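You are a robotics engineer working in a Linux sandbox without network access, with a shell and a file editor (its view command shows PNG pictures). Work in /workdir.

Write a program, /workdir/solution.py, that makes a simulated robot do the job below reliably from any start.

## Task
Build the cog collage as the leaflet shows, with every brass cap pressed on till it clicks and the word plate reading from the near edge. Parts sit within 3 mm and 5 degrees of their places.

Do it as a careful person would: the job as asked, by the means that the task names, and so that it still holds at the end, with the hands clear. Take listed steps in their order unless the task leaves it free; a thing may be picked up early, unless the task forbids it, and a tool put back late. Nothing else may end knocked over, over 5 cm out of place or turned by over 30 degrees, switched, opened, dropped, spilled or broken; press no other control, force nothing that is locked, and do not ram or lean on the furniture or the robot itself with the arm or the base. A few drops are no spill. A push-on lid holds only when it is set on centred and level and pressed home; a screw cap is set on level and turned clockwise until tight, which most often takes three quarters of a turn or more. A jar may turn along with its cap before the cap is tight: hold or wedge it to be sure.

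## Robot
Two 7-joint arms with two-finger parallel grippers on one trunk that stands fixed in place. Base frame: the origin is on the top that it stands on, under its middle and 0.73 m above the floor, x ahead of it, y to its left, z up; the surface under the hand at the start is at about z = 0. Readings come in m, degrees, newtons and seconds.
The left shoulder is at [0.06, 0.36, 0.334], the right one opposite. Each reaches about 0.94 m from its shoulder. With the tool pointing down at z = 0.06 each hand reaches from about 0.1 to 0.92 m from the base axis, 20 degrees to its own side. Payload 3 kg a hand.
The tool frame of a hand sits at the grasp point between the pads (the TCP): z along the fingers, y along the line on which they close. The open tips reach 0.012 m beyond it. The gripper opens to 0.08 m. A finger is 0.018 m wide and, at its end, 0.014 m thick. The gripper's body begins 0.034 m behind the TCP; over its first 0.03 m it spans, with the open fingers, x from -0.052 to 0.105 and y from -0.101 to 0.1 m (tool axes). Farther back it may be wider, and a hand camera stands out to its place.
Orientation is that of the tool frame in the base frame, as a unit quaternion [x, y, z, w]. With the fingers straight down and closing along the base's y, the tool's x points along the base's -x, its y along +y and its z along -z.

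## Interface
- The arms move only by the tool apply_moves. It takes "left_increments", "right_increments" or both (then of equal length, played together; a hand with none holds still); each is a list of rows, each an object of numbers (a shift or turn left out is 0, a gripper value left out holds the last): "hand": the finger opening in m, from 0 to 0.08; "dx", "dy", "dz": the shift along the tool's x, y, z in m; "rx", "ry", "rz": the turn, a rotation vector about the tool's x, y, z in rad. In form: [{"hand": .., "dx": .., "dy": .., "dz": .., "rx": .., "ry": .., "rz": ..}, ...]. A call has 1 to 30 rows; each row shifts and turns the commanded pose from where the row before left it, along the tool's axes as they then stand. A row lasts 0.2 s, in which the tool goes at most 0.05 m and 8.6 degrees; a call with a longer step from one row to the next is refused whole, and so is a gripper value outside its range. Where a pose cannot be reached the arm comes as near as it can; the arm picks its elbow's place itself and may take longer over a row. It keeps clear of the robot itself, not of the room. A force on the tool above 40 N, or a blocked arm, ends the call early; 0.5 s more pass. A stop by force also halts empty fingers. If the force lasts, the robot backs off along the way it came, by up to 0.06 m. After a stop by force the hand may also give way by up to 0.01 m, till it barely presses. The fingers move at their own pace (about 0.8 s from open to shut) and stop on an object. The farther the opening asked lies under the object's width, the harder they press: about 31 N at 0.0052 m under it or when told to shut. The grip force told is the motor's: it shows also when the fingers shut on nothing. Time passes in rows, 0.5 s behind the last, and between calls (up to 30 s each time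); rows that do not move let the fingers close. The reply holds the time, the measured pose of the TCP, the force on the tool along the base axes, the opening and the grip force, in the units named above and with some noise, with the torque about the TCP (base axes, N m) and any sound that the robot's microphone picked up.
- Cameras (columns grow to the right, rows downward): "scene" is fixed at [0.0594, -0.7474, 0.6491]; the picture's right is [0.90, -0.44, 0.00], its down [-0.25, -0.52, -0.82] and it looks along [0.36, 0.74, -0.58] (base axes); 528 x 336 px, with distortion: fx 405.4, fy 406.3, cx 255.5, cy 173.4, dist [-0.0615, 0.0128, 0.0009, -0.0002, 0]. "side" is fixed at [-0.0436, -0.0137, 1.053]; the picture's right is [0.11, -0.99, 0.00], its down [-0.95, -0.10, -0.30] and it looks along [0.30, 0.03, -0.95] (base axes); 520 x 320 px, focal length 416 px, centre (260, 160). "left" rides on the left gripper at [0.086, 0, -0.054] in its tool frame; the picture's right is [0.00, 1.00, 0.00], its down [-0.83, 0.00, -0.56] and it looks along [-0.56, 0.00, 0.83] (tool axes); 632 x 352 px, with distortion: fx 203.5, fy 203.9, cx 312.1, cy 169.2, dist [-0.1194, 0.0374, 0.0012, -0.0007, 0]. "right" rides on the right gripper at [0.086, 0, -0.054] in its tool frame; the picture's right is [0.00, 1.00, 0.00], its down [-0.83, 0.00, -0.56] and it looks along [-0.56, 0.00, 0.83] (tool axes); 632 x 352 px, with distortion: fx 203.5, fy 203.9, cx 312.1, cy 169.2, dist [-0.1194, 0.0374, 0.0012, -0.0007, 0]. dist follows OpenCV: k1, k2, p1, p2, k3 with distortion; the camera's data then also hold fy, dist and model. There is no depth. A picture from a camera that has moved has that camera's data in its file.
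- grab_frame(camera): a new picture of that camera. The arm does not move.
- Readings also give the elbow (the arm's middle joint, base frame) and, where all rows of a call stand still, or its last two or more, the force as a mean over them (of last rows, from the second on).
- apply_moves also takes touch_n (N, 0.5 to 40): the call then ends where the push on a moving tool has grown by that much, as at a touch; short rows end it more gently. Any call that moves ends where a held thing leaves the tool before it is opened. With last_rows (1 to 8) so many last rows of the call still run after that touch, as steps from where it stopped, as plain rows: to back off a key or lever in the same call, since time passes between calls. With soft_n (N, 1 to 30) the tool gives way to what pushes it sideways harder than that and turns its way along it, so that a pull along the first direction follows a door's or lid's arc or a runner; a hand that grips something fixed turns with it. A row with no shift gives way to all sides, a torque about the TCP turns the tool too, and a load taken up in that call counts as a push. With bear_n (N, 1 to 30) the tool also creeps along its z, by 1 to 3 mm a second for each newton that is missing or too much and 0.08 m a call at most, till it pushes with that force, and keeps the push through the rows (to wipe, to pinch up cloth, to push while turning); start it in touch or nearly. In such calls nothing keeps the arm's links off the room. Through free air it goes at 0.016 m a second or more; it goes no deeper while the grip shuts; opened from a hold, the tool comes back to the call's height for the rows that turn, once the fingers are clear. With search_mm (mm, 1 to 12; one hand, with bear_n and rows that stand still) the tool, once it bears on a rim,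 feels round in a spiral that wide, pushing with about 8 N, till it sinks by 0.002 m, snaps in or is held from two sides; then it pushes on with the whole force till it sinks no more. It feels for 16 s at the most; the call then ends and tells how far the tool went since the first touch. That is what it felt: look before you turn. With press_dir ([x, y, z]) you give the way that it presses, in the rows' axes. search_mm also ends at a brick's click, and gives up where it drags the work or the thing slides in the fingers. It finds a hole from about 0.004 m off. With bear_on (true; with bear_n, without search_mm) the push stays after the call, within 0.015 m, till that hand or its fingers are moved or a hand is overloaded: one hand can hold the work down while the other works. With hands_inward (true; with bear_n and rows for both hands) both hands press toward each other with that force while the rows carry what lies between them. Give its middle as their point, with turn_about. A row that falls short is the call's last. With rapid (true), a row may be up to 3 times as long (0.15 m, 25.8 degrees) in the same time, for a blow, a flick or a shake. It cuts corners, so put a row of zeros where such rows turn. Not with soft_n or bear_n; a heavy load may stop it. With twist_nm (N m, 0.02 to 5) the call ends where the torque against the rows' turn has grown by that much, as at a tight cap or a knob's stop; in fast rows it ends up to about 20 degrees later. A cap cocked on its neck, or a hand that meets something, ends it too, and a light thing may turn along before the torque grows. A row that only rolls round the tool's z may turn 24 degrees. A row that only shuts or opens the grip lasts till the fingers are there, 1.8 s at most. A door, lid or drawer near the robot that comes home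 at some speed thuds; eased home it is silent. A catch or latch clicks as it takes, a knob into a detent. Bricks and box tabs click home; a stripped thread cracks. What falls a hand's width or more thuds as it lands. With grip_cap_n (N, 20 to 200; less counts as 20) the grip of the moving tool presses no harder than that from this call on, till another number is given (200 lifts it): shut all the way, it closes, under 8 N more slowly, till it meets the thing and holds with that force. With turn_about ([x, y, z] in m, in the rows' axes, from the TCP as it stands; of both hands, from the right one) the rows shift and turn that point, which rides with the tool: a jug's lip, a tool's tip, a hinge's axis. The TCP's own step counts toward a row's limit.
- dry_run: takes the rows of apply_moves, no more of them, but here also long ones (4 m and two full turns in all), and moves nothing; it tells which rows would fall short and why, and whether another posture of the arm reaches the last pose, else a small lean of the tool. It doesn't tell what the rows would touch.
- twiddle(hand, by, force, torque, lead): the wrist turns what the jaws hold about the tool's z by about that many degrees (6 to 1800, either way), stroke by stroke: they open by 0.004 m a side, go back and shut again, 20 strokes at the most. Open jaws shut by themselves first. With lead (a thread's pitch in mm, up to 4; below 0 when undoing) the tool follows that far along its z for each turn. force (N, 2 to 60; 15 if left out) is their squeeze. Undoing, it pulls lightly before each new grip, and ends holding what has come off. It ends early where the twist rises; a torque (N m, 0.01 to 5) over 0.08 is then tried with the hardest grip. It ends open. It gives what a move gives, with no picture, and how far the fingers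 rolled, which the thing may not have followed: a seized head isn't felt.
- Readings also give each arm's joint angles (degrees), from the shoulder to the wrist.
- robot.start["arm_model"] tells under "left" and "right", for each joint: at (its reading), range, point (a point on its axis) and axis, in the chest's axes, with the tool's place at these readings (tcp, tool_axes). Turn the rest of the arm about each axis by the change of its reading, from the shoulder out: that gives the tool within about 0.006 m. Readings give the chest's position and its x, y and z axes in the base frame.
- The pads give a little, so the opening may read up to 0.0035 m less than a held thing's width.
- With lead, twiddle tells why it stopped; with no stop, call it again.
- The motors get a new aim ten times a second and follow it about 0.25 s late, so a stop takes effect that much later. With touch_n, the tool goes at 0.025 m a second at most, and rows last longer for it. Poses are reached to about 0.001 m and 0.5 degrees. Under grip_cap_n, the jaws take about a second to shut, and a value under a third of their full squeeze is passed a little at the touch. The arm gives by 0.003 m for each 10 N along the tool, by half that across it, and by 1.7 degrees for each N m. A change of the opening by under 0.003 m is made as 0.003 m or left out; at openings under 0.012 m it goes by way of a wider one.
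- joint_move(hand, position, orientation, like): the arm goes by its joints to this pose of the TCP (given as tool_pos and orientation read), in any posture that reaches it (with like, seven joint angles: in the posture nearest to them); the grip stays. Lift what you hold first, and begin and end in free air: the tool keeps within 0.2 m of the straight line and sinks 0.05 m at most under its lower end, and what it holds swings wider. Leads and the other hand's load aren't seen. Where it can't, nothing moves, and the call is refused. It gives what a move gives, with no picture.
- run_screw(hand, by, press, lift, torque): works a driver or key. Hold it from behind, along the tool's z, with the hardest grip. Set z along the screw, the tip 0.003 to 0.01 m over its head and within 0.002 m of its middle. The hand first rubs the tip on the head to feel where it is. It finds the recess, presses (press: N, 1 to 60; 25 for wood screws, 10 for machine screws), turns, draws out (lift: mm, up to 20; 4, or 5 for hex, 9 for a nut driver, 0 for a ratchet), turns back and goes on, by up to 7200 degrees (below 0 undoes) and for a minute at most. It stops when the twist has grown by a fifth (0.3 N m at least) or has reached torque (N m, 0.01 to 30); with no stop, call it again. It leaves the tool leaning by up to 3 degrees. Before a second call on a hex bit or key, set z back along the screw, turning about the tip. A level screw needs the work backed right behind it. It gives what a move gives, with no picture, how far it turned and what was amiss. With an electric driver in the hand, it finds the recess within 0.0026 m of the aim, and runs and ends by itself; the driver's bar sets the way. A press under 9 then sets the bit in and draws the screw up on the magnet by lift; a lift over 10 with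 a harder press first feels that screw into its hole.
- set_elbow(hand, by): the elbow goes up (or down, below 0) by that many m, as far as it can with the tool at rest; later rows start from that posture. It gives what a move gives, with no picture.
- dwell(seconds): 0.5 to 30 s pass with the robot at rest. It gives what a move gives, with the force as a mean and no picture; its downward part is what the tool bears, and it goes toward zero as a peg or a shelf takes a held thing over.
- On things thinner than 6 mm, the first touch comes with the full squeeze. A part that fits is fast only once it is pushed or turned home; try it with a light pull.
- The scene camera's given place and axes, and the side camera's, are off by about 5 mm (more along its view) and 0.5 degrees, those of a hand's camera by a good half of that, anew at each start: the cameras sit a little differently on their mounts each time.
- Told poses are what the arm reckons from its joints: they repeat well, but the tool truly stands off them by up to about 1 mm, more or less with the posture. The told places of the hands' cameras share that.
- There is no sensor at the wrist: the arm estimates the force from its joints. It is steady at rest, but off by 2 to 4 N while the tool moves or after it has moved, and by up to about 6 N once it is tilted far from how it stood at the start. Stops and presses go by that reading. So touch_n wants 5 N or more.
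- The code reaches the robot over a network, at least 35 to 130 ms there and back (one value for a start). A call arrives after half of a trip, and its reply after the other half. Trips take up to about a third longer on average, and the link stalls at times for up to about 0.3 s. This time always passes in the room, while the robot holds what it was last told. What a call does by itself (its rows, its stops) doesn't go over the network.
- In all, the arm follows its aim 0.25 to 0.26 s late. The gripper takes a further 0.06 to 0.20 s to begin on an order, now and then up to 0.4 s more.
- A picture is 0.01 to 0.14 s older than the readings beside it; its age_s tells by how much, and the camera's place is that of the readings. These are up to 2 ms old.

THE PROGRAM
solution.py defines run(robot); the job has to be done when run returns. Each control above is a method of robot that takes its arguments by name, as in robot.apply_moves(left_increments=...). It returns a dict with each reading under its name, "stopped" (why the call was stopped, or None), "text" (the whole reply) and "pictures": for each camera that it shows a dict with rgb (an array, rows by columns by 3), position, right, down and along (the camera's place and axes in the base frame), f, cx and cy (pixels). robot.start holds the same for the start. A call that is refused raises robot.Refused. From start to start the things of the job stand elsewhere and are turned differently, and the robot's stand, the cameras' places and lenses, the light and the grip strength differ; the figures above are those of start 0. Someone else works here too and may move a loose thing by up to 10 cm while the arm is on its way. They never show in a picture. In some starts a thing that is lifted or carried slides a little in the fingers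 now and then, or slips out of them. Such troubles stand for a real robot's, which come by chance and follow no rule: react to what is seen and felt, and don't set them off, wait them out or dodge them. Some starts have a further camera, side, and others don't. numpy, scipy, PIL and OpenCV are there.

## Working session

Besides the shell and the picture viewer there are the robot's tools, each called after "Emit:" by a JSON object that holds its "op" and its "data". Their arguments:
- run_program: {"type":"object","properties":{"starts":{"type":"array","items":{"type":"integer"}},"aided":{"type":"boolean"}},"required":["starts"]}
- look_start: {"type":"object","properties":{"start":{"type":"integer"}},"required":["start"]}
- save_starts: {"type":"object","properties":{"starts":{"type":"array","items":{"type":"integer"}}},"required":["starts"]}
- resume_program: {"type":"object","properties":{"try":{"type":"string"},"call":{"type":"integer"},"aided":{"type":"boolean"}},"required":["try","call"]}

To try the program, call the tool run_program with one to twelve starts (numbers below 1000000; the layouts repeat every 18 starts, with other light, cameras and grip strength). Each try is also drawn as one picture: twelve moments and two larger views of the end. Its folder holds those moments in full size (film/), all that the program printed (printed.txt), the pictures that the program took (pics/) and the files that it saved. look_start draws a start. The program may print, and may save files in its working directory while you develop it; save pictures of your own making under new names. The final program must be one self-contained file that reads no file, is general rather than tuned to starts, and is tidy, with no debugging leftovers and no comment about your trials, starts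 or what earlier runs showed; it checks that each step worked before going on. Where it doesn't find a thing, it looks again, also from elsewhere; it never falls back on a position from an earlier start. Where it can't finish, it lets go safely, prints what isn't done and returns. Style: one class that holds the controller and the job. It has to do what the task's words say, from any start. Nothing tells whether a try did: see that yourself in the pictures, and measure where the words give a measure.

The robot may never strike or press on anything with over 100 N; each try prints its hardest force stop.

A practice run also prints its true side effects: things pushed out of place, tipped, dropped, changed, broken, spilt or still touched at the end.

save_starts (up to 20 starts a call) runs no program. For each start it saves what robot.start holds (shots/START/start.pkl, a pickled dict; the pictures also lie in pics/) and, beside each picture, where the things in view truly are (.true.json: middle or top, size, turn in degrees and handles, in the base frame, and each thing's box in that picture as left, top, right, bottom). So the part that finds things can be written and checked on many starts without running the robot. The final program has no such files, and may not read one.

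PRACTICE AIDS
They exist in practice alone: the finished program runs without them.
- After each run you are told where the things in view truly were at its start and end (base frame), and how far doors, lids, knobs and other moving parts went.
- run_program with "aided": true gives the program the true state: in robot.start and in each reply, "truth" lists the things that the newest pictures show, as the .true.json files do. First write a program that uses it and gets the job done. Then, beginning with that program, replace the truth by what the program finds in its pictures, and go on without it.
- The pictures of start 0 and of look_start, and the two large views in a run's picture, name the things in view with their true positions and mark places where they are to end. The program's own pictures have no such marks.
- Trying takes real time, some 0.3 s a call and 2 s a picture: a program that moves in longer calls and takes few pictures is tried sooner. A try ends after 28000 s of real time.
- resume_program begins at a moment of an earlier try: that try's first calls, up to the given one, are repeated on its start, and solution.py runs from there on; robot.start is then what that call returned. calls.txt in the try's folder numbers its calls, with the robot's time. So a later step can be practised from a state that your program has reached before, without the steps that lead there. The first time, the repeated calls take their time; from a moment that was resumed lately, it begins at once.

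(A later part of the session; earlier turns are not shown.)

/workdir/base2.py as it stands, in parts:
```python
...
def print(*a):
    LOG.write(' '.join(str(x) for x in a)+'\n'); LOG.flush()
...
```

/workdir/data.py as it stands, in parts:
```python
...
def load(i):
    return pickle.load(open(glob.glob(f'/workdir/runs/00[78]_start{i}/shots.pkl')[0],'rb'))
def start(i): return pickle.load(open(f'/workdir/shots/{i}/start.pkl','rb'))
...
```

View /workdir/runs/010_start7/film.png

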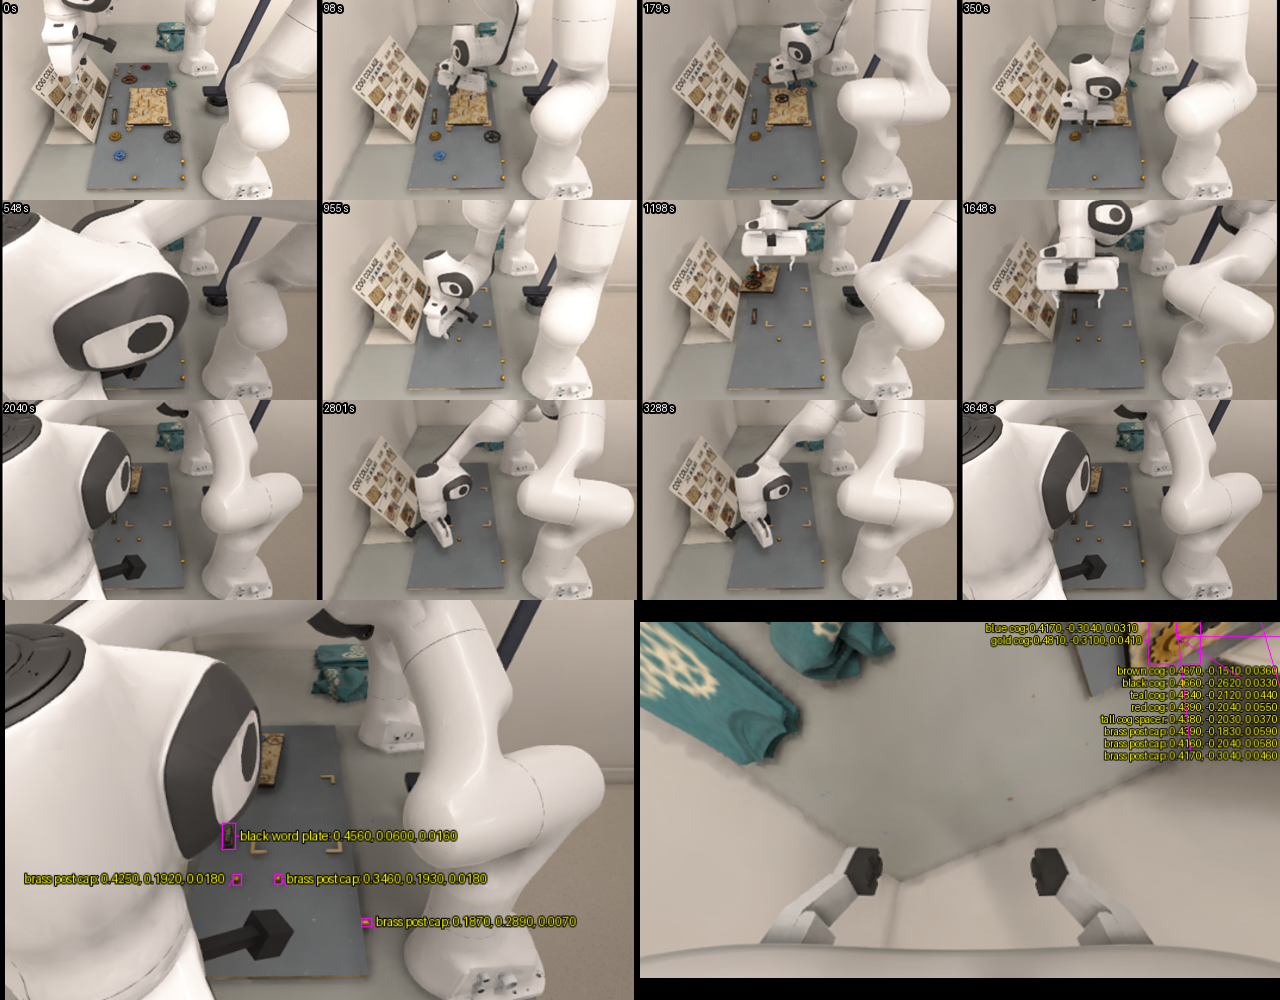

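```bash
cd /workdir; n=$(grep -n 'handle cap' runs/010_start7/log.txt | head -1 | cut -d: -f1); tail -n +$n runs/010_start7/log.txt | sed -e "s/stopped in row//; s/the force on the tool changed by as much as was asked.*/touch/" | cut -c1-330 | head -62
```

```text
> handle capP(482.6 -270.3 18.1|yaw0 tilt0) s0.99
  > inspect capP(482.6 -270.3 18.1|yaw0 tilt0) s0.99
    #268 r 1  T(307.8 9.6 92.1|120 10 -0) o80.0 F [0.7, 0.3, -1.5] t 525.4  
    #270 r 27  T(483.4 -267.2 80.1|75 -4 -0) o80.0 F [0.1, -0.9, 1.1] t 531.6  
    photo v56 
    #273 r 24  T(485.0 -272.7 80.1|-30 -4 -0) o80.0 F [0.1, 0.7, 0.8] t 537.4  
    photo v57 
    > identify capP(482.6 -270.3 18.1|yaw0 tilt0) s0.99 [v56, v57]
    < identify capP(482.4 -269.5 18.1|yaw0 tilt0) s0.85 l0.23 e[0.85 0.85] TRUE brass err[0.4 0.5 0.1] tilt0 dyaw0 1.2s
  < inspect True  14.7s
  > plan_fitting capP(482.4 -269.5 18.1|yaw0 tilt0) s0.99 seat:blue 
  < plan_fitting [T(482.4 -269.5 25.5|-15 0 0) T(294.2 -93.5 52.5|15 0 0)]  1.4s
  > take capP(482.4 -269.5 18.1|yaw0 tilt0) s0.99 T(482.4 -269.5 25.5|-15 0 0)
    #276 r 9  T(482.4 -269.7 80.9|-15 -0 0) o80.0 F [-1.4, 0.2, 0.0] t 541.6  
    > sees cap P(482.4 -269.5 18.1|yaw0 tilt0)
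      photo v58 
    < sees True  0.7s
    #278 r 1  T(482.4 -269.6 80.8|-15 -0 0) o22.5 F [-1.4, 0.2, -0.1] t 543.2  
    #279 r 2 {'touch_n': 8} T(482.4 -269.3 49.9|-15 -0 0) o22.5 F [0.8, -1.8, 1.5] t 545.0  
    #280 r 1 {'touch_n': 6} T(482.4 -269.0 25.4|-15 -0 0) o22.5 F [1.3, 0.4, 1.6] t 546.6  
    #281 r 1  T(482.4 -269.0 25.4|-15 -0 0) o14.1 F [1.3, 0.3, 1.5] t 547.8  
    #282 r 1  T(483.2 -269.2 45.6|-14 0 -0) o14.1 F [-0.4, -0.3, -1.0] t 549.4  
  < take True  11.5s
  > fit_on seat:blue T(294.2 -93.5 52.5|15 0 0)
    #283 r 21  T(293.6 -94.0 64.8|15 -0 0) o13.9 F [-0.8, 0.1, -0.4] t 555.1  
    photo v59 held TRUE brass err[-0.2  1.  -0.5] tilt0 dyaw-0
    #285 r 1 {'touch_n': 6} T(293.6 -94.1 51.9|15 -0 -0) o13.9 F [-0.7, -0.2, 0.9] t 556.7 STOP  1 (right hand): touch
    #286 r 5 {'bear_n': 12} T(293.7 -94.0 51.9|15 -0 -0) o13.9 F [-2.6, -1.6, 10.3] t 558.3  
    #287 r 5 {'bear_n': 12, 'search_mm': 4} T(294.2 -93.2 52.1|15 -0 -0) o13.9 F [-1.6, 0.0, 2.0] t 560.4 STOP  5 (right hand): the force on the tool passed its limit at 40 N (the readings are from after the ['the right tool went since the first touch: [0.0004, 0.0009, 0.0]', 'stops so far: 1, the hardest at 40 N']
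    #288 r 1  T(294.0 -93.7 63.7|15 0 0) o14.1 F [0.1, 0.8, -5.3] t 561.2  ['stops so far: 1, the hardest at 40 N']
    #289 r 1  T(293.9 -93.7 63.7|15 -0 0) o14.1 F [0.1, 0.4, -5.1] t 562.1  ['stops so far: 1, the hardest at 40 N']
    #290 r 1  T(294.0 -93.9 64.1|15 -0 0) o14.1 F [0.5, 1.1, -5.5] t 562.9  ['stops so far: 1, the hardest at 40 N']
    photo v60 held TRUE brass err[ 0.2  0.1 -0.2] tilt3 dyaw0
    #292 r 1 {'touch_n': 6} T(294.1 -93.2 56.3|15 -0 -0) o14.1 F [-1.2, 0.1, -4.0] t 564.4 STOP  1 (right hand): touch
    #293 r 5 {'bear_n': 16} T(294.3 -93.4 52.1|15 -0 -0) o14.1 F [-1.2, -0.7, 1.6] t 565.5 STOP  3 (right hand): the force on the tool passed its limit at 40 N (the readings are from after the ['stops so far: 2, the hardest at 40 N']
    #294 r 5 {'bear_n': 16, 'search_mm': 4} T(294.2 -94.0 52.0|15 -0 -0) o13.9 F [-0.7, 1.2, 1.5] t 571.4 STOP  5 (right hand): it sank and bears again, or is held from two sides; the commanded pose is now t ['the right tool went since the first touch: [-0.0001, -0.0007, 0.0]', 'stops so far: 2, the hardest at 40 N']
    #295 r 1  T(294.3 -94.0 63.9|15 0 0) o13.9 F [0.2, -0.6, -4.3] t 572.2  ['stops so far: 2, the hardest at 40 N']
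    photo v61 held TRUE brass err[0.4 1.  0.6] tilt3 dyaw0
    #297 r 1 {'touch_n': 6} T(294.3 -93.8 56.9|15 0 0) o13.9 F [0.5, -0.8, -2.5] t 573.6 STOP  1 (right hand): the force on the tool passed its limit at 40 N (the readings are from after the ['stops so far: 3, the hardest at 40 N']
    #298 r 5 {'bear_n': 22} T(294.3 -93.8 56.7|15 0 0) o13.9 F [-3.7, -5.6, 20.7] t 575.2  ['stops so far: 3, the hardest at 40 N']
    #299 r 5 {'bear_n': 22, 'search_mm': 4} T(293.6 -93.2 51.9|16 -0 -1) o13.9 F [0.4, -1.5, 2.7] t 580.6 STOP  5 (right hand): it sank and bears again, or is held from two sides; the commanded pose is now t ['the right tool went since the first touch: [-0.0007, 0.0007, -0.005]', 'stops so far: 3, the hardest at 40 N']
  < fit_on False  106.7s
  > put_down
    #300 r 15  T(357.4 -212.3 55.4|15 -1 -1) o14.1 F [-1.2, -1.5, 1.0] t 585.5 STOP  15 (right hand): the force on the tool passed its limit at 40 N (the readings are from after th ['stops so far: 4, the hardest at 40 N']
    #301 r 1  T(357.2 -212.2 54.6|15 -1 -1) o20.1 F [-0.8, -0.2, -0.4] t 586.5  ['stops so far: 4, the hardest at 40 N']
    #302 r 1  T(357.3 -212.6 84.0|15 -1 -1) o20.1 F [0.4, -0.8, -1.1] t 587.5  ['stops so far: 4, the hardest at 40 N']
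  < put_down None  22.2s
< handle False  156.6s
> look_again 0.3800
  #303 r 1  T(357.2 -212.7 83.7|15 -1 -1) o80.0 F [0.9, -0.7, -1.0] t 589.0  ['stops so far: 4, the hardest at 40 N']
  #304 r 24  T(399.9 -500.6 298.6|90 34 -0) o80.0 F [0.1, 0.5, 1.5] t 594.4  ['stops so far: 4, the hardest at 40 N']
  photo v62 
  #306 r 19  T(380.1 -320.5 299.1|90 34 -0) o80.0 F [0.6, -1.3, -1.2] t 599.0  ['stops so far: 4, the hardest at 40 N']
  photo v63 
  #308 r 15  T(379.7 -140.9 298.9|90 34 -0) o80.0 F [0.9, -1.0, 0.2] t 602.9  ['stops so far: 4, the hardest at 40 N']
  photo v64 
  #310 r 30  T(443.4 -505.6 316.4|-9 7 -0) o80.0 F [0.0, -0.1, 0.0] t 609.9  ['stops so far: 4, the hardest at 40 N']
  #311 r 10  T(399.8 -620.0 320.7|-35 -0 0) o80.0 F [-0.6, 1.9, 0.1] t 612.5  ['stops so far: 4, the hardest at 40 N']
  #312 l 1  T(399.9 619.0 320.9|35 0 -0) o80.0 F [-0.5, -0.9, 2.1] t 613.9  ['stops so far: 4, the hardest at 40 N']
  #313 l 30  T(376.8 509.6 304.8|-71 29 0) o80.0 F [-2.1, -0.3, 0.5] t 620.6  ['stops so far: 4, the hardest at 40 N']
  #314 l 8  T(400.1 499.7 300.5|-90 34 0) o80.0 F [-0.7, -0.2, 1.6] t 622.8  ['stops so far: 4, the hardest at 40 N']
  photo v65 
```

```bash
cd /workdir; n=$(grep -n 'handle red' runs/010_start0/log.txt | head -1 | cut -d: -f1); tail -n +$n runs/010_start0/log.txt | cut -c1-260 | head -36
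```

```text
> handle red cogP(333.8 -322.8 18.2|yaw0 tilt0) s0.9
  > inspect red cogP(333.8 -322.8 18.2|yaw0 tilt0) s0.9
    #236 r 1  T(400.2 -619.5 321.5|-35 -0 0) o79.8 F [0.2, 0.2, 1.3] t 473.9  
    #238 r 25  T(362.4 -315.0 71.9|15 22 0) o79.8 F [-1.1, -0.7, 0.6] t 479.8  
    photo v52 
    #241 r 30  T(355.2 -312.3 79.7|169 -12 0) o79.8 F [0.5, -0.8, 0.4] t 486.8  
    #242 r 5  T(342.6 -322.4 79.5|180 -15 -0) o79.8 F [1.0, 0.0, 0.6] t 488.4  
    photo v53 
    > identify red cogP(333.8 -322.8 18.2|yaw0 tilt0) s0.9 [v52, v53]
    < identify red cogP(334.1 -322.9 18.2|yaw-62 tilt0) s0.96 l0.96 e[0.93 0.99] TRUE red err[0.1 0.1 0.2] tilt0 dyaw0 0.3s
  < inspect True  14.7s
  > plan_fitting red cogP(334.1 -322.9 18.2|yaw-62 tilt0) s0.9 seat:red 
  < plan_fitting [T(334.1 -322.9 29.2|163 -0 0) T(307.8 8.1 60.7|135 0 0)]  1.0s
  > take red cogP(334.1 -322.9 18.2|yaw-62 tilt0) s0.9 T(334.1 -322.9 29.2|163 -0 0)
    #245 r 11  T(334.5 -323.1 84.5|164 -0 -0) o79.8 F [2.1, -0.1, 1.0] t 493.4  
    > sees red cog P(334.1 -322.9 18.2|yaw-62 tilt0)
      photo v54 
    < sees True  0.8s
    #247 r 1  T(334.5 -323.1 84.4|164 -0 -0) o27.6 F [2.2, -0.1, 1.1] t 495.1  
    #248 r 2 {'touch_n': 8} T(334.1 -322.7 54.1|163 -0 -0) o27.6 F [1.3, -0.3, 1.6] t 496.9  
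    #249 r 1 {'touch_n': 6} T(334.5 -322.6 36.4|163 -0 -0) o27.6 F [-0.2, -0.8, 1.5] t 498.2  ['right hand out of reach, approached as far as the arm can: row 1 (row 1: joint 3, 7 at its end (1 is at the shoulder); short by 0.007 m and 0.0 degrees)']
  < take False  8.4s
  > put_down
    #250 r 1  T(334.4 -322.6 59.5|163 -0 -0) o27.6 F [0.5, -0.4, -0.9] t 499.2  ['right hand out of reach, approached as far as the arm can: row 1 (row 1: joint 4 at its end (1 is at the shoulder); short by 0.006 m and 0.0 degrees)']
    #251 r 1  T(334.5 -322.7 67.1|163 -0 0) o27.6 F [-0.8, 0.6, 0.5] t 500.2  
  < put_down None  2.3s
< handle False  26.4s
> look_again 0.3800
  #252 r 1  T(334.6 -322.7 67.0|163 -0 -0) o79.4 F [-0.8, 0.2, 0.4] t 501.7  
  #253 r 18  T(400.0 -499.3 300.8|90 34 0) o79.4 F [-0.3, 0.6, -0.7] t 506.3  
  photo v55 
  #255 r 18  T(379.5 -320.2 300.1|90 34 0) o79.4 F [-0.5, -0.8, -0.3] t 511.2  
  photo v56 
  #257 r 15  T(380.4 -139.7 300.4|90 34 -0) o79.4 F [-0.7, -0.6, -0.3] t 515.1  
  photo v57 
  #259 r 30  T(443.0 -505.8 316.6|-10 7 0) o79.4 F [0.9, 0.7, 0.3] t 522.0  
```

```bash
cd /workdir; grep -c heard runs/010_start7/log.txt runs/010_start0/log.txt; grep heard runs/010_start7/log.txt | cut -c1-300 | head; sed -n 283,288p runs/010_start7/calls.txt | cut -c1-400; for s in 0 7; do awk '/> fit_on/,/< fit_on/' runs/010_start$s/log.txt | sed -e "s/stopped in row//; s/the force on the tool changed by as much as was asked[^[]*/touch/; s/it sank and bears again[^[]*/sank/; s/the right tool went since the first touch//; s/the left tool went since the first touch//" | cut -c1-190 | head -58; done
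```

```text
runs/010_start7/log.txt:1
runs/010_start0/log.txt:0
    #285 r 1 {'touch_n': 6} T(293.6 -94.1 51.9|15 -0 -0) o13.9 F [-0.7, -0.2, 0.9] t 556.7 STOP stopped in row 1 (right hand): the force on the tool changed by as much as was asked; the commanded pose now l ['heard: snap']
283 555.1 s apply_moves
284 555.2 s grab_frame
285 556.7 s apply_moves
286 558.3 s apply_moves
287 560.4 s apply_moves
288 561.2 s apply_moves
  > fit_on seat:black T(340.4 -47.7 41.7|165 0 0)
    #77 l 16  T(340.3 -48.3 69.9|165 0 -0) o18.5 F [2.3, 0.6, -0.7] t 173.9  
    #78 l 1  T(340.0 -47.1 69.5|165 0 -0) o18.5 F [2.4, 0.6, -1.0] t 174.7  
    photo v23 held TRUE black err[ 0.3  0.8 -0.3] tilt0 dyaw-0
    #80 l 1 {'touch_n': 6} T(340.2 -47.3 42.0|165 -0 0) o18.5 F [1.3, 0.3, 0.6] t 176.7  
  < fit_on True  7.5s
  > fit_on seat:blue T(294.6 -93.8 41.7|-90 0 0)
    #98 l 28  T(294.3 -93.7 70.5|-90 -0 0) o18.5 F [0.5, 0.1, -0.8] t 208.8  
    #99 l 1  T(295.5 -94.2 68.5|-90 0 0) o18.5 F [0.4, -0.4, 0.0] t 209.7  
    #100 l 1  T(294.9 -93.8 68.2|-90 0 -0) o18.5 F [-0.3, 0.1, 0.0] t 210.5  
    photo v27 held TRUE blue err[0.9 0.2 0. ] tilt0 dyaw0
    #102 l 1 {'touch_n': 6} T(294.0 -93.3 41.2|-90 0 -0) o18.5 F [1.7, 0.4, 1.2] t 212.4  
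  < fit_on True  12.9s
  > fit_on seat:brown T(331.7 62.1 40.7|-150 0 0)
    #122 r 21  T(331.6 62.0 68.4|-150 -0 0) o18.9 F [-0.8, -1.0, 1.2] t 254.8  
    photo v31 held TRUE brown err[0.6 0.1 0. ] tilt0 dyaw0
    #124 r 1 {'touch_n': 6} T(331.8 61.3 41.1|-150 0 -0) o18.9 F [0.4, -0.6, 1.1] t 257.1 STOP  1 (right hand): touch
  < fit_on True  8.2s
  > fit_on seat:gold T(357.9 -93.8 39.9|-15 0 0)
    #142 r 11  T(358.3 -94.0 76.7|-15 -0 -0) o14.7 F [-0.7, 0.5, 2.2] t 290.2  
    #143 r 1  T(357.1 -93.4 77.0|-15 -0 -0) o14.7 F [-0.5, 0.3, 1.5] t 291.0  
    photo v35 held TRUE short err[-0.3 -0.5  0.1] tilt0 dyaw0
    #145 r 2 {'touch_n': 6} T(357.0 -93.2 70.5|-15 -0 -0) o14.7 F [-0.3, -0.6, -0.5] t 292.4 STOP  1 (right hand): touch
    #146 r 5 {'bear_n': 8, 'search_mm': 4.0} T(357.1 -94.6 40.0|-14 0 -0) o14.3 F [-1.3, 1.3, 0.6] t 299.8 STOP  5 (right hand): sank[': [0.0003, -0.0015, -0.0001]']
  < fit_on True  19.3s
  > fit_on seat:teal T(353.8 4.1 36.7|90 -0 0)
    #164 r 20  T(354.3 4.4 74.3|90 -0 0) o15.0 F [-0.3, -0.5, 1.5] t 331.5  
    photo v39 held TRUE short err[ 0.4  0.  -0.1] tilt1 dyaw-0
    #166 r 2 {'touch_n': 6} T(354.2 4.5 67.4|90 -0 0) o15.0 F [-0.5, 0.8, -0.3] t 332.9 STOP  1 (right hand): touch
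    #167 r 5 {'bear_n': 8, 'search_mm': 4.0} T(352.7 4.7 36.7|90 0 0) o14.7 F [0.0, -0.2, 0.5] t 342.4 STOP  5 (right hand): sank[': [-0.0008, 0.0004, -0.0009]']
  < fit_on True  23.5s
  > fit_on seat:red T(307.8 8.1 38.2|75 0 0)
    #185 r 17  T(307.6 7.7 85.3|75 0 0) o15.0 F [0.3, 0.9, 0.6] t 375.9  
    photo v43 held TRUE tall err[-0.4 -0.4  0.2] tilt0 dyaw-0
    #187 r 2 {'touch_n': 6} T(307.8 8.4 39.0|75 -0 -0) o15.0 F [0.0, -0.4, 1.9] t 379.0 STOP  2 (right hand): touch
  < fit_on True  7.2s
  > fit_on seat:teal T(355.6 3.1 52.9|150 -18 0)
    #206 r 16  T(355.9 2.7 80.0|150 -18 0) o18.5 F [-0.4, -0.8, 1.4] t 414.0  
    photo v47 held TRUE teal err[-0.1 -0.1 -0.1] tilt0 dyaw-0
    #208 r 1 {'touch_n': 6} T(356.0 2.6 53.1|150 -18 0) o18.5 F [-0.1, 0.5, 2.7] t 416.2 STOP  1 (right hand): touch
  < fit_on True  8.5s
  > fit_on seat:gold T(358.6 -93.6 51.7|-180 0 0)
    #229 l 20  T(358.7 -94.2 77.8|-180 0 -0) o18.5 F [0.4, 0.4, -0.3] t 457.7  
    photo v51 held TRUE gold err[0.8 0.7 0. ] tilt0 dyaw0
    #231 l 1 {'touch_n': 6} T(358.7 -93.3 50.8|-180 0 -0) o18.5 F [0.4, 0.5, 1.1] t 459.6  
  < fit_on True  13.1s
  > fit_on seat:black T(342.2 -48.0 43.2|177 -18 0)
    #58 l 18  T(342.8 -48.0 70.7|177 -18 -0) o18.7 F [-1.1, -0.9, -0.3] t 146.0  
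    photo v19 held TRUE black err[0.5 0.1 0.2] tilt0 dyaw0
    #60 l 1 {'touch_n': 6} T(342.1 -48.0 43.3|177 -18 0) o18.7 F [-0.5, 0.6, 0.9] t 148.3 STOP  1 (left hand): touch
  < fit_on True  9.6s
  > fit_on seat:blue T(294.1 -94.0 41.1|-75 0 0)
    #78 l 26  T(295.4 -93.6 69.2|-74 -0 -0) o18.9 F [-0.5, -0.3, 1.4] t 178.8  
    #79 l 1  T(294.4 -93.7 69.1|-75 0 -0) o18.9 F [-0.8, -0.2, 1.2] t 179.7  
    #80 l 1  T(294.2 -93.8 68.6|-75 -0 0) o18.9 F [-1.4, -0.5, 0.8] t 180.5  
    photo v23 held TRUE blue err[ 0.3 -0.2  0.3] tilt0 dyaw-1
    #82 l 1 {'touch_n': 6} T(294.1 -93.8 40.9|-75 -0 0) o18.7 F [-0.9, -0.4, 1.4] t 182.7 STOP  1 (left hand): touch
  < fit_on True  9.2s
  > fit_on seat:brown T(331.8 62.6 41.1|-150 0 0)
    #102 r 21  T(332.9 62.4 67.8|-150 0 0) o19.1 F [-1.4, 0.4, 1.7] t 224.1  
    #103 r 1  T(331.5 63.6 67.9|-150 -0 -0) o19.1 F [-0.3, 0.2, 0.3] t 224.9  
    #104 r 1  T(331.6 62.5 68.9|-150 -0 -0) o19.1 F [-0.3, -0.2, -1.5] t 225.7  
    photo v27 held TRUE brown err[-0.2  0.5  0.6] tilt0 dyaw1
    #106 r 1 {'touch_n': 6} T(331.8 62.6 41.8|-150 -0 0) o19.1 F [-0.1, 0.0, 1.1] t 227.9 STOP  1 (right hand): touch
  < fit_on True  11.7s
  > fit_on seat:gold T(358.2 -93.3 40.3|30 0 -0)
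    #127 r 12  T(358.6 -93.4 77.4|30 -0 0) o14.9 F [-0.6, 1.0, 1.4] t 269.6  
    photo v31 held TRUE short err[ 0.5  0.5 -0. ] tilt0 dyaw-0
    #129 r 2 {'touch_n': 6} T(357.9 -93.3 40.1|30 -0 -0) o14.9 F [-1.0, -0.4, 0.7] t 272.3 STOP  2 (right hand): touch
  < fit_on True  5.5s
  > fit_on seat:red T(307.9 8.6 37.1|75 0 -0)
    #147 r 28  T(309.1 9.6 83.0|75 0 0) o15.6 F [-0.6, 1.0, 1.2] t 306.3  
    #148 r 1  T(309.1 9.4 83.9|75 0 0) o15.6 F [-1.6, 1.5, 0.1] t 307.1  
    #149 r 1  T(308.1 8.5 83.9|75 0 0) o15.6 F [-0.2, 0.8, 0.0] t 307.9  
    photo v35 held TRUE tall err[0.  0.2 0.7] tilt0 dyaw-0
    #151 r 2 {'touch_n': 6} T(308.6 9.2 37.5|75 0 0) o15.6 F [-0.1, 0.4, 1.9] t 311.0 STOP  2 (right hand): touch
  < fit_on True  11.2s
  > fit_on seat:teal T(353.9 4.1 37.1|-90 0 0)
    #172 l 13  T(353.7 4.7 74.9|-90 -0 0) o14.7 F [-0.1, -0.3, 0.2] t 357.1  
    #173 l 1  T(353.6 4.7 73.8|-90 -0 0) o14.7 F [-0.3, -0.6, 0.4] t 357.9  
    photo v39 held TRUE short err[-0.4  0.3  0.9] tilt0 dyaw0
    #175 l 2 {'touch_n': 6} T(353.7 4.4 37.9|-90 -0 0) o14.7 F [-0.8, -0.6, 2.0] t 360.5 STOP  2 (left hand): touch
  < fit_on True  7.2s
  > fit_on seat:gold T(358.1 -93.9 51.1|-161 0 0)
    #193 l 19  T(359.0 -94.5 77.4|-161 0 -0) o18.9 F [-1.4, -1.4, 0.8] t 390.0  
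    #194 l 1  T(358.8 -93.5 77.6|-161 -0 0) o18.9 F [-1.7, -1.8, 0.4] t 390.8  
    #195 l 1  T(357.7 -93.7 77.4|-161 -0 0) o18.9 F [-1.3, -1.9, 0.0] t 391.6  
    photo v43 held TRUE gold err[-0.3  0.4 -0.3] tilt1 dyaw0
    #197 l 1 {'touch_n': 6} T(358.2 -93.8 50.6|-161 0 -0) o18.7 F [-1.5, 0.3, 1.2] t 393.9 STOP  1 (left hand): touch
  < fit_on True  9.0s
  > fit_on seat:teal T(354.0 4.7 51.1|-165 0 0)
    #240 r 16  T(353.1 4.3 78.7|-165 0 0) o19.1 F [-0.5, -1.5, 0.3] t 479.3  
    #241 r 1  T(353.1 4.2 78.7|-165 0 0) o19.1 F [-0.4, -1.3, 0.3] t 480.1  
    #242 r 1  T(354.1 4.4 78.7|-165 0 0) o19.1 F [-1.3, -0.8, 0.3] t 480.9  
    photo v51 held TRUE teal err[ 0.2  0.5 -0.5] tilt1 dyaw0
    #244 r 1 {'touch_n': 6} T(354.1 5.0 50.9|-165 -0 -0) o19.1 F [-0.3, 0.2, 2.2] t 483.2 STOP  1 (right hand): touch
  < fit_on True  12.8s
  > fit_on seat:red T(307.3 9.6 62.5|120 10 0)
    #263 r 30  T(308.0 9.2 89.1|120 10 -0) o18.6 F [-0.4, -0.4, 1.5] t 519.7  
    photo v55 held TRUE red err[-0.6  1.4 -0.2] tilt1 dyaw1
    #265 r 1 {'touch_n': 6} T(307.8 9.5 62.4|120 10 -0) o18.4 F [0.6, 0.1, 1.1] t 522.0 STOP  1 (right hand): touch
  < fit_on True  15.5s
  > fit_on seat:blue T(294.2 -93.5 52.5|15 0 0)
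    #283 r 21  T(293.6 -94.0 64.8|15 -0 0) o13.9 F [-0.8, 0.1, -0.4] t 555.1  
```

```bash
cd /workdir; python - <<'E'
import pickle,numpy as np,data
from types import SimpleNamespace
np.set_printoptions(suppress=True,linewidth=200,precision=0)
print(np.array(data.start(0)['arm_model']['right']['range']).T)
D=pickle.load(open('runs/010_start0/dump.pkl','rb'))
for n,s in enumerate(D['shots'][:64]):
    h=s['cam']; r=s['read']
    if h=='right' or n in (16,17,18,20,21,22,23,51): print(n,h[0],np.array(r[h+'_tool_pos'])*1000,np.array(r[h+'_joint angles']),np.array(r[h+'_elbow'])*1000)
E
grep DRY runs/010_start*/log.txt | cut -c1-330 | head -12; grep -c DRY runs/010_start*/log.txt; grep 'out of reach' runs/010_start7/log.txt | cut -c1-260 | head -5
```

```text
[[-164.  -99. -164.    6. -164.  -33. -209.]
 [ 164.   99.  164.  174.  164.  179.  119.]]
3 r [ 400. -500.  300.] [ -5. -32.  -5. 158. -44.  57. -73.] [ -40. -358.  645.]
4 r [ 379. -320.  300.] [  9. -32.  14. 155. -26.  70. -58.] [ -41. -356.  645.]
5 r [ 380. -140.  300.] [ 16. -12.  29. 136. -19.  80. -40.] [  52. -321.  658.]
6 r [338. -16. 131.] [  25.    5.   25.  148.   -4.   27. -116.] [ 137. -285.  642.]
7 r [339. -42.  98.] [ 34.   9.  15. 148. -23.  30. -40.] [ 156. -270.  633.]
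8 r [295.   9. 132.] [ 38.   4.  19. 150.  -3.  27.  10.] [ 121. -278.  644.]
9 r [326.  39. 110.] [ 33.  21.  16. 127.  20.  55.  35.] [ 203. -238.  601.]
10 r [326. -61. 109.] [ 28.  12.  14. 140.  21.  53.  26.] [ 178. -276.  627.]
16 l [256. 238.  65.] [ 35.   4.  -9. 164.  20.  45.   7.] [151. 313. 644.]
17 l [255. 237.  66.] [ 35.   4.  -9. 164.  20.  45.   7.] [151. 313. 644.]
18 l [219. 236.  87.] [ 40.  -7.  -3. 171.   2.  46.   2.] [ 96. 335. 658.]
20 l [357. 183.  78.] [ 40.   5.  -8. 159.   2.  27.  -1.] [151. 301. 642.]
21 l [349. 196.  81.] [  13.    3.   16.  162.   27.   26. -148.] [147. 318. 646.]
22 l [341. 192.  84.] [  15.   -0.   16.  168.    1.   12. -125.] [129. 318. 651.]
23 l [340. -47.  70.] [  30.   22.   22.  137.  -21.   23. -124.] [209. 238. 598.]
28 r [ 413. -226.   80.] [ 22.   6.  -1. 162.   2.   8. -11.] [ 168. -317.  639.]
29 r [ 408. -226.   80.] [  -3.    6.   23.  159.    2.   18. -133.] [ 171. -334.  640.]
30 r [ 410. -225.   84.] [  -0.    6.   20.  160.   -7.   15. -124.] [ 168. -333.  641.]
31 r [332.  62.  68.] [  23.   25.   30.  135.  -29.   26. -132.] [ 226. -243.  590.]
32 r [468. -66.  78.] [ 37.  19.  -1. 139.   4.  18. -12.] [ 206. -251.  605.]
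33 r [460. -60.  78.] [ 84.  28. -42. 135.   8.  28.  98.] [ 134. -164.  584.]
34 r [465. -68.  84.] [ 60.  20. -22. 137.  17.  25.  54.] [ 177. -218.  604.]
35 r [357. -93.  77.] [ 66.  10. -21. 156.  13.  15.  47.] [ 140. -253.  632.]
36 r [426. -15.  78.] [ 66.  21. -20. 138.  10.  21.  53.] [ 162. -202.  601.]
37 r [422. -11.  78.] [ 31.  20.  12. 138.  -1.  21. -62.] [ 210. -252.  603.]
38 r [423. -14.  80.] [  21.   21.   20.  136.  -17.   25. -109.] [ 222. -266.  602.]
39 r [354.   4.  74.] [ 43.  17.   7. 143.  -7.  20. -34.] [ 178. -237.  613.]
40 r [ 304. -150.   75.] [ 38.   2.   2. 165. -22.  21. -29.] [ 132. -300.  647.]
41 r [ 312. -165.   78.] [  20.    3.   17.  161.    2.   31. -174.] [ 142. -305.  645.]
42 r [ 306. -169.   82.] [ 20.  -2.  19. 171.   2.  10. -84.] [ 116. -312.  652.]
43 r [308.   8.  85.] [ 38.  13.  16. 148. -11.  20. -11.] [ 162. -251.  625.]
44 r [ 255. -188.   72.] [ 31.   0.  11. 166.  -2.  36.  -1.] [ 122. -305.  650.]
45 r [ 287. -178.  126.] [  41.  -11.   -4.  166.    2.   40. -174.] [  78. -352.  660.]
46 r [ 236. -207.   86.] [ 102.  -29.  -82.  172.  -43.   42. -135.] [ 171. -482.  616.]
47 r [356.   3.  80.] [  70.   19.  -21.  138.   44.   37. -139.] [ 147. -206.  609.]
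51 l [359. -94.  78.] [ 18.  31.  36. 127. -35.  32. -99.] [253. 246. 572.]
52 r [ 362. -315.   72.] [ 40.   6. -29. 158.   2.  38.  -6.] [ 167. -324.  640.]
53 r [ 343. -322.   80.] [  13.   -1.   -6.  166.    3.   30. -176.] [ 134. -351.  652.]
54 r [ 334. -323.   84.] [ -50.  -13.   75.  174.   53.   16. -191.] [  88. -269.  647.]
55 r [ 400. -499.  301.] [ -71.  -66.   65.  160.   33.   50. -131.] [ 43. -75. 493.]
56 r [ 380. -320.  300.] [ -42.  -65.   63.  156.   21.   68. -100.] [ -94. -126.  502.]
57 r [ 380. -140.  300.] [-42. -63.  75. 135.  26.  84. -83.] [ -89. -121.  499.]
61 r [ 362. -314.   73.] [-78. -54. 102. 153.  61.  66. -49.] [ 85. -84. 507.]
62 r [ 343. -323.   80.] [ -75.  -17.   92.  164.   36.   36. -199.] [ 116. -247.  635.]
63 r [ 334. -323.   84.] [ -54.  -16.   81.  173.   59.   19. -195.] [  81. -250.  641.]
runs/010_start7/log.txt:    DRY left hand would fall short: row 13 (row 13: joint 4 at its end (1 is at the shoulder); short by 0.009 m and 0.0 degrees; another posture of the arm reaches the last pose)
runs/010_start7/log.txt:    DRY left hand would fall short: row 13 (row 13: joint 4 at its end (1 is at the shoulder); short by 0.009 m and 0.0 degrees; another posture of the arm reaches the last pose)
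runs/010_start7/log.txt:    DRY left hand would fall short: row 13 (row 13: joint 4 at its end (1 is at the shoulder); short by 0.009 m and 0.0 degrees; another posture of the arm reaches the last pose)
runs/010_start7/log.txt:    DRY left hand would fall short: row 13, 14, 15, 16, 17 (row 13: joint 4 at its end (1 is at the shoulder); short by 0.009 m and 0.0 degrees; another posture of the arm reaches the last pose)
runs/010_start7/log.txt:    DRY left hand would fall short: row 13 (row 13: joint 4 at its end (1 is at the shoulder); short by 0.009 m and 0.0 degrees; another posture of the arm reaches the last pose)
runs/010_start7/log.txt:    DRY left hand would fall short: row 13, 14, 15, 16, 17 (row 13: joint 4 at its end (1 is at the shoulder); short by 0.009 m and 0.0 degrees; another posture of the arm reaches the last pose)
runs/010_start7/log.txt:    DRY left hand would fall short: row 13, 14, 15, 16 (row 13: joint 4 at its end (1 is at the shoulder); short by 0.009 m and 0.0 degrees; another posture of the arm reaches the last pose)
runs/010_start7/log.txt:    DRY left hand would fall short: row 13, 14, 15, 16, 17 (row 13: joint 4 at its end (1 is at the shoulder); short by 0.009 m and 0.0 degrees; another posture of the arm reaches the last pose)
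runs/010_start7/log.txt:    DRY left hand would fall short: row 13, 14, 15, 16 (row 13: joint 4 at its end (1 is at the shoulder); short by 0.009 m and 0.0 degrees; another posture of the arm reaches the last pose)
runs/010_start7/log.txt:    DRY left hand would fall short: row 13, 14, 15, 16 (row 13: joint 4 at its end (1 is at the shoulder); short by 0.009 m and 0.0 degrees; another posture of the arm reaches the last pose)
runs/010_start7/log.txt:    DRY left hand would fall short: row 13 (row 13: joint 4 at its end (1 is at the shoulder); short by 0.009 m and 0.0 degrees; another posture of the arm reaches the last pose)
runs/010_start7/log.txt:    DRY left hand would fall short: row 13 (row 13: joint 4 at its end (1 is at the shoulder); short by 0.009 m and 0.0 degrees; another posture of the arm reaches the last pose)
runs/010_start0/log.txt:0
runs/010_start7/log.txt:30
```

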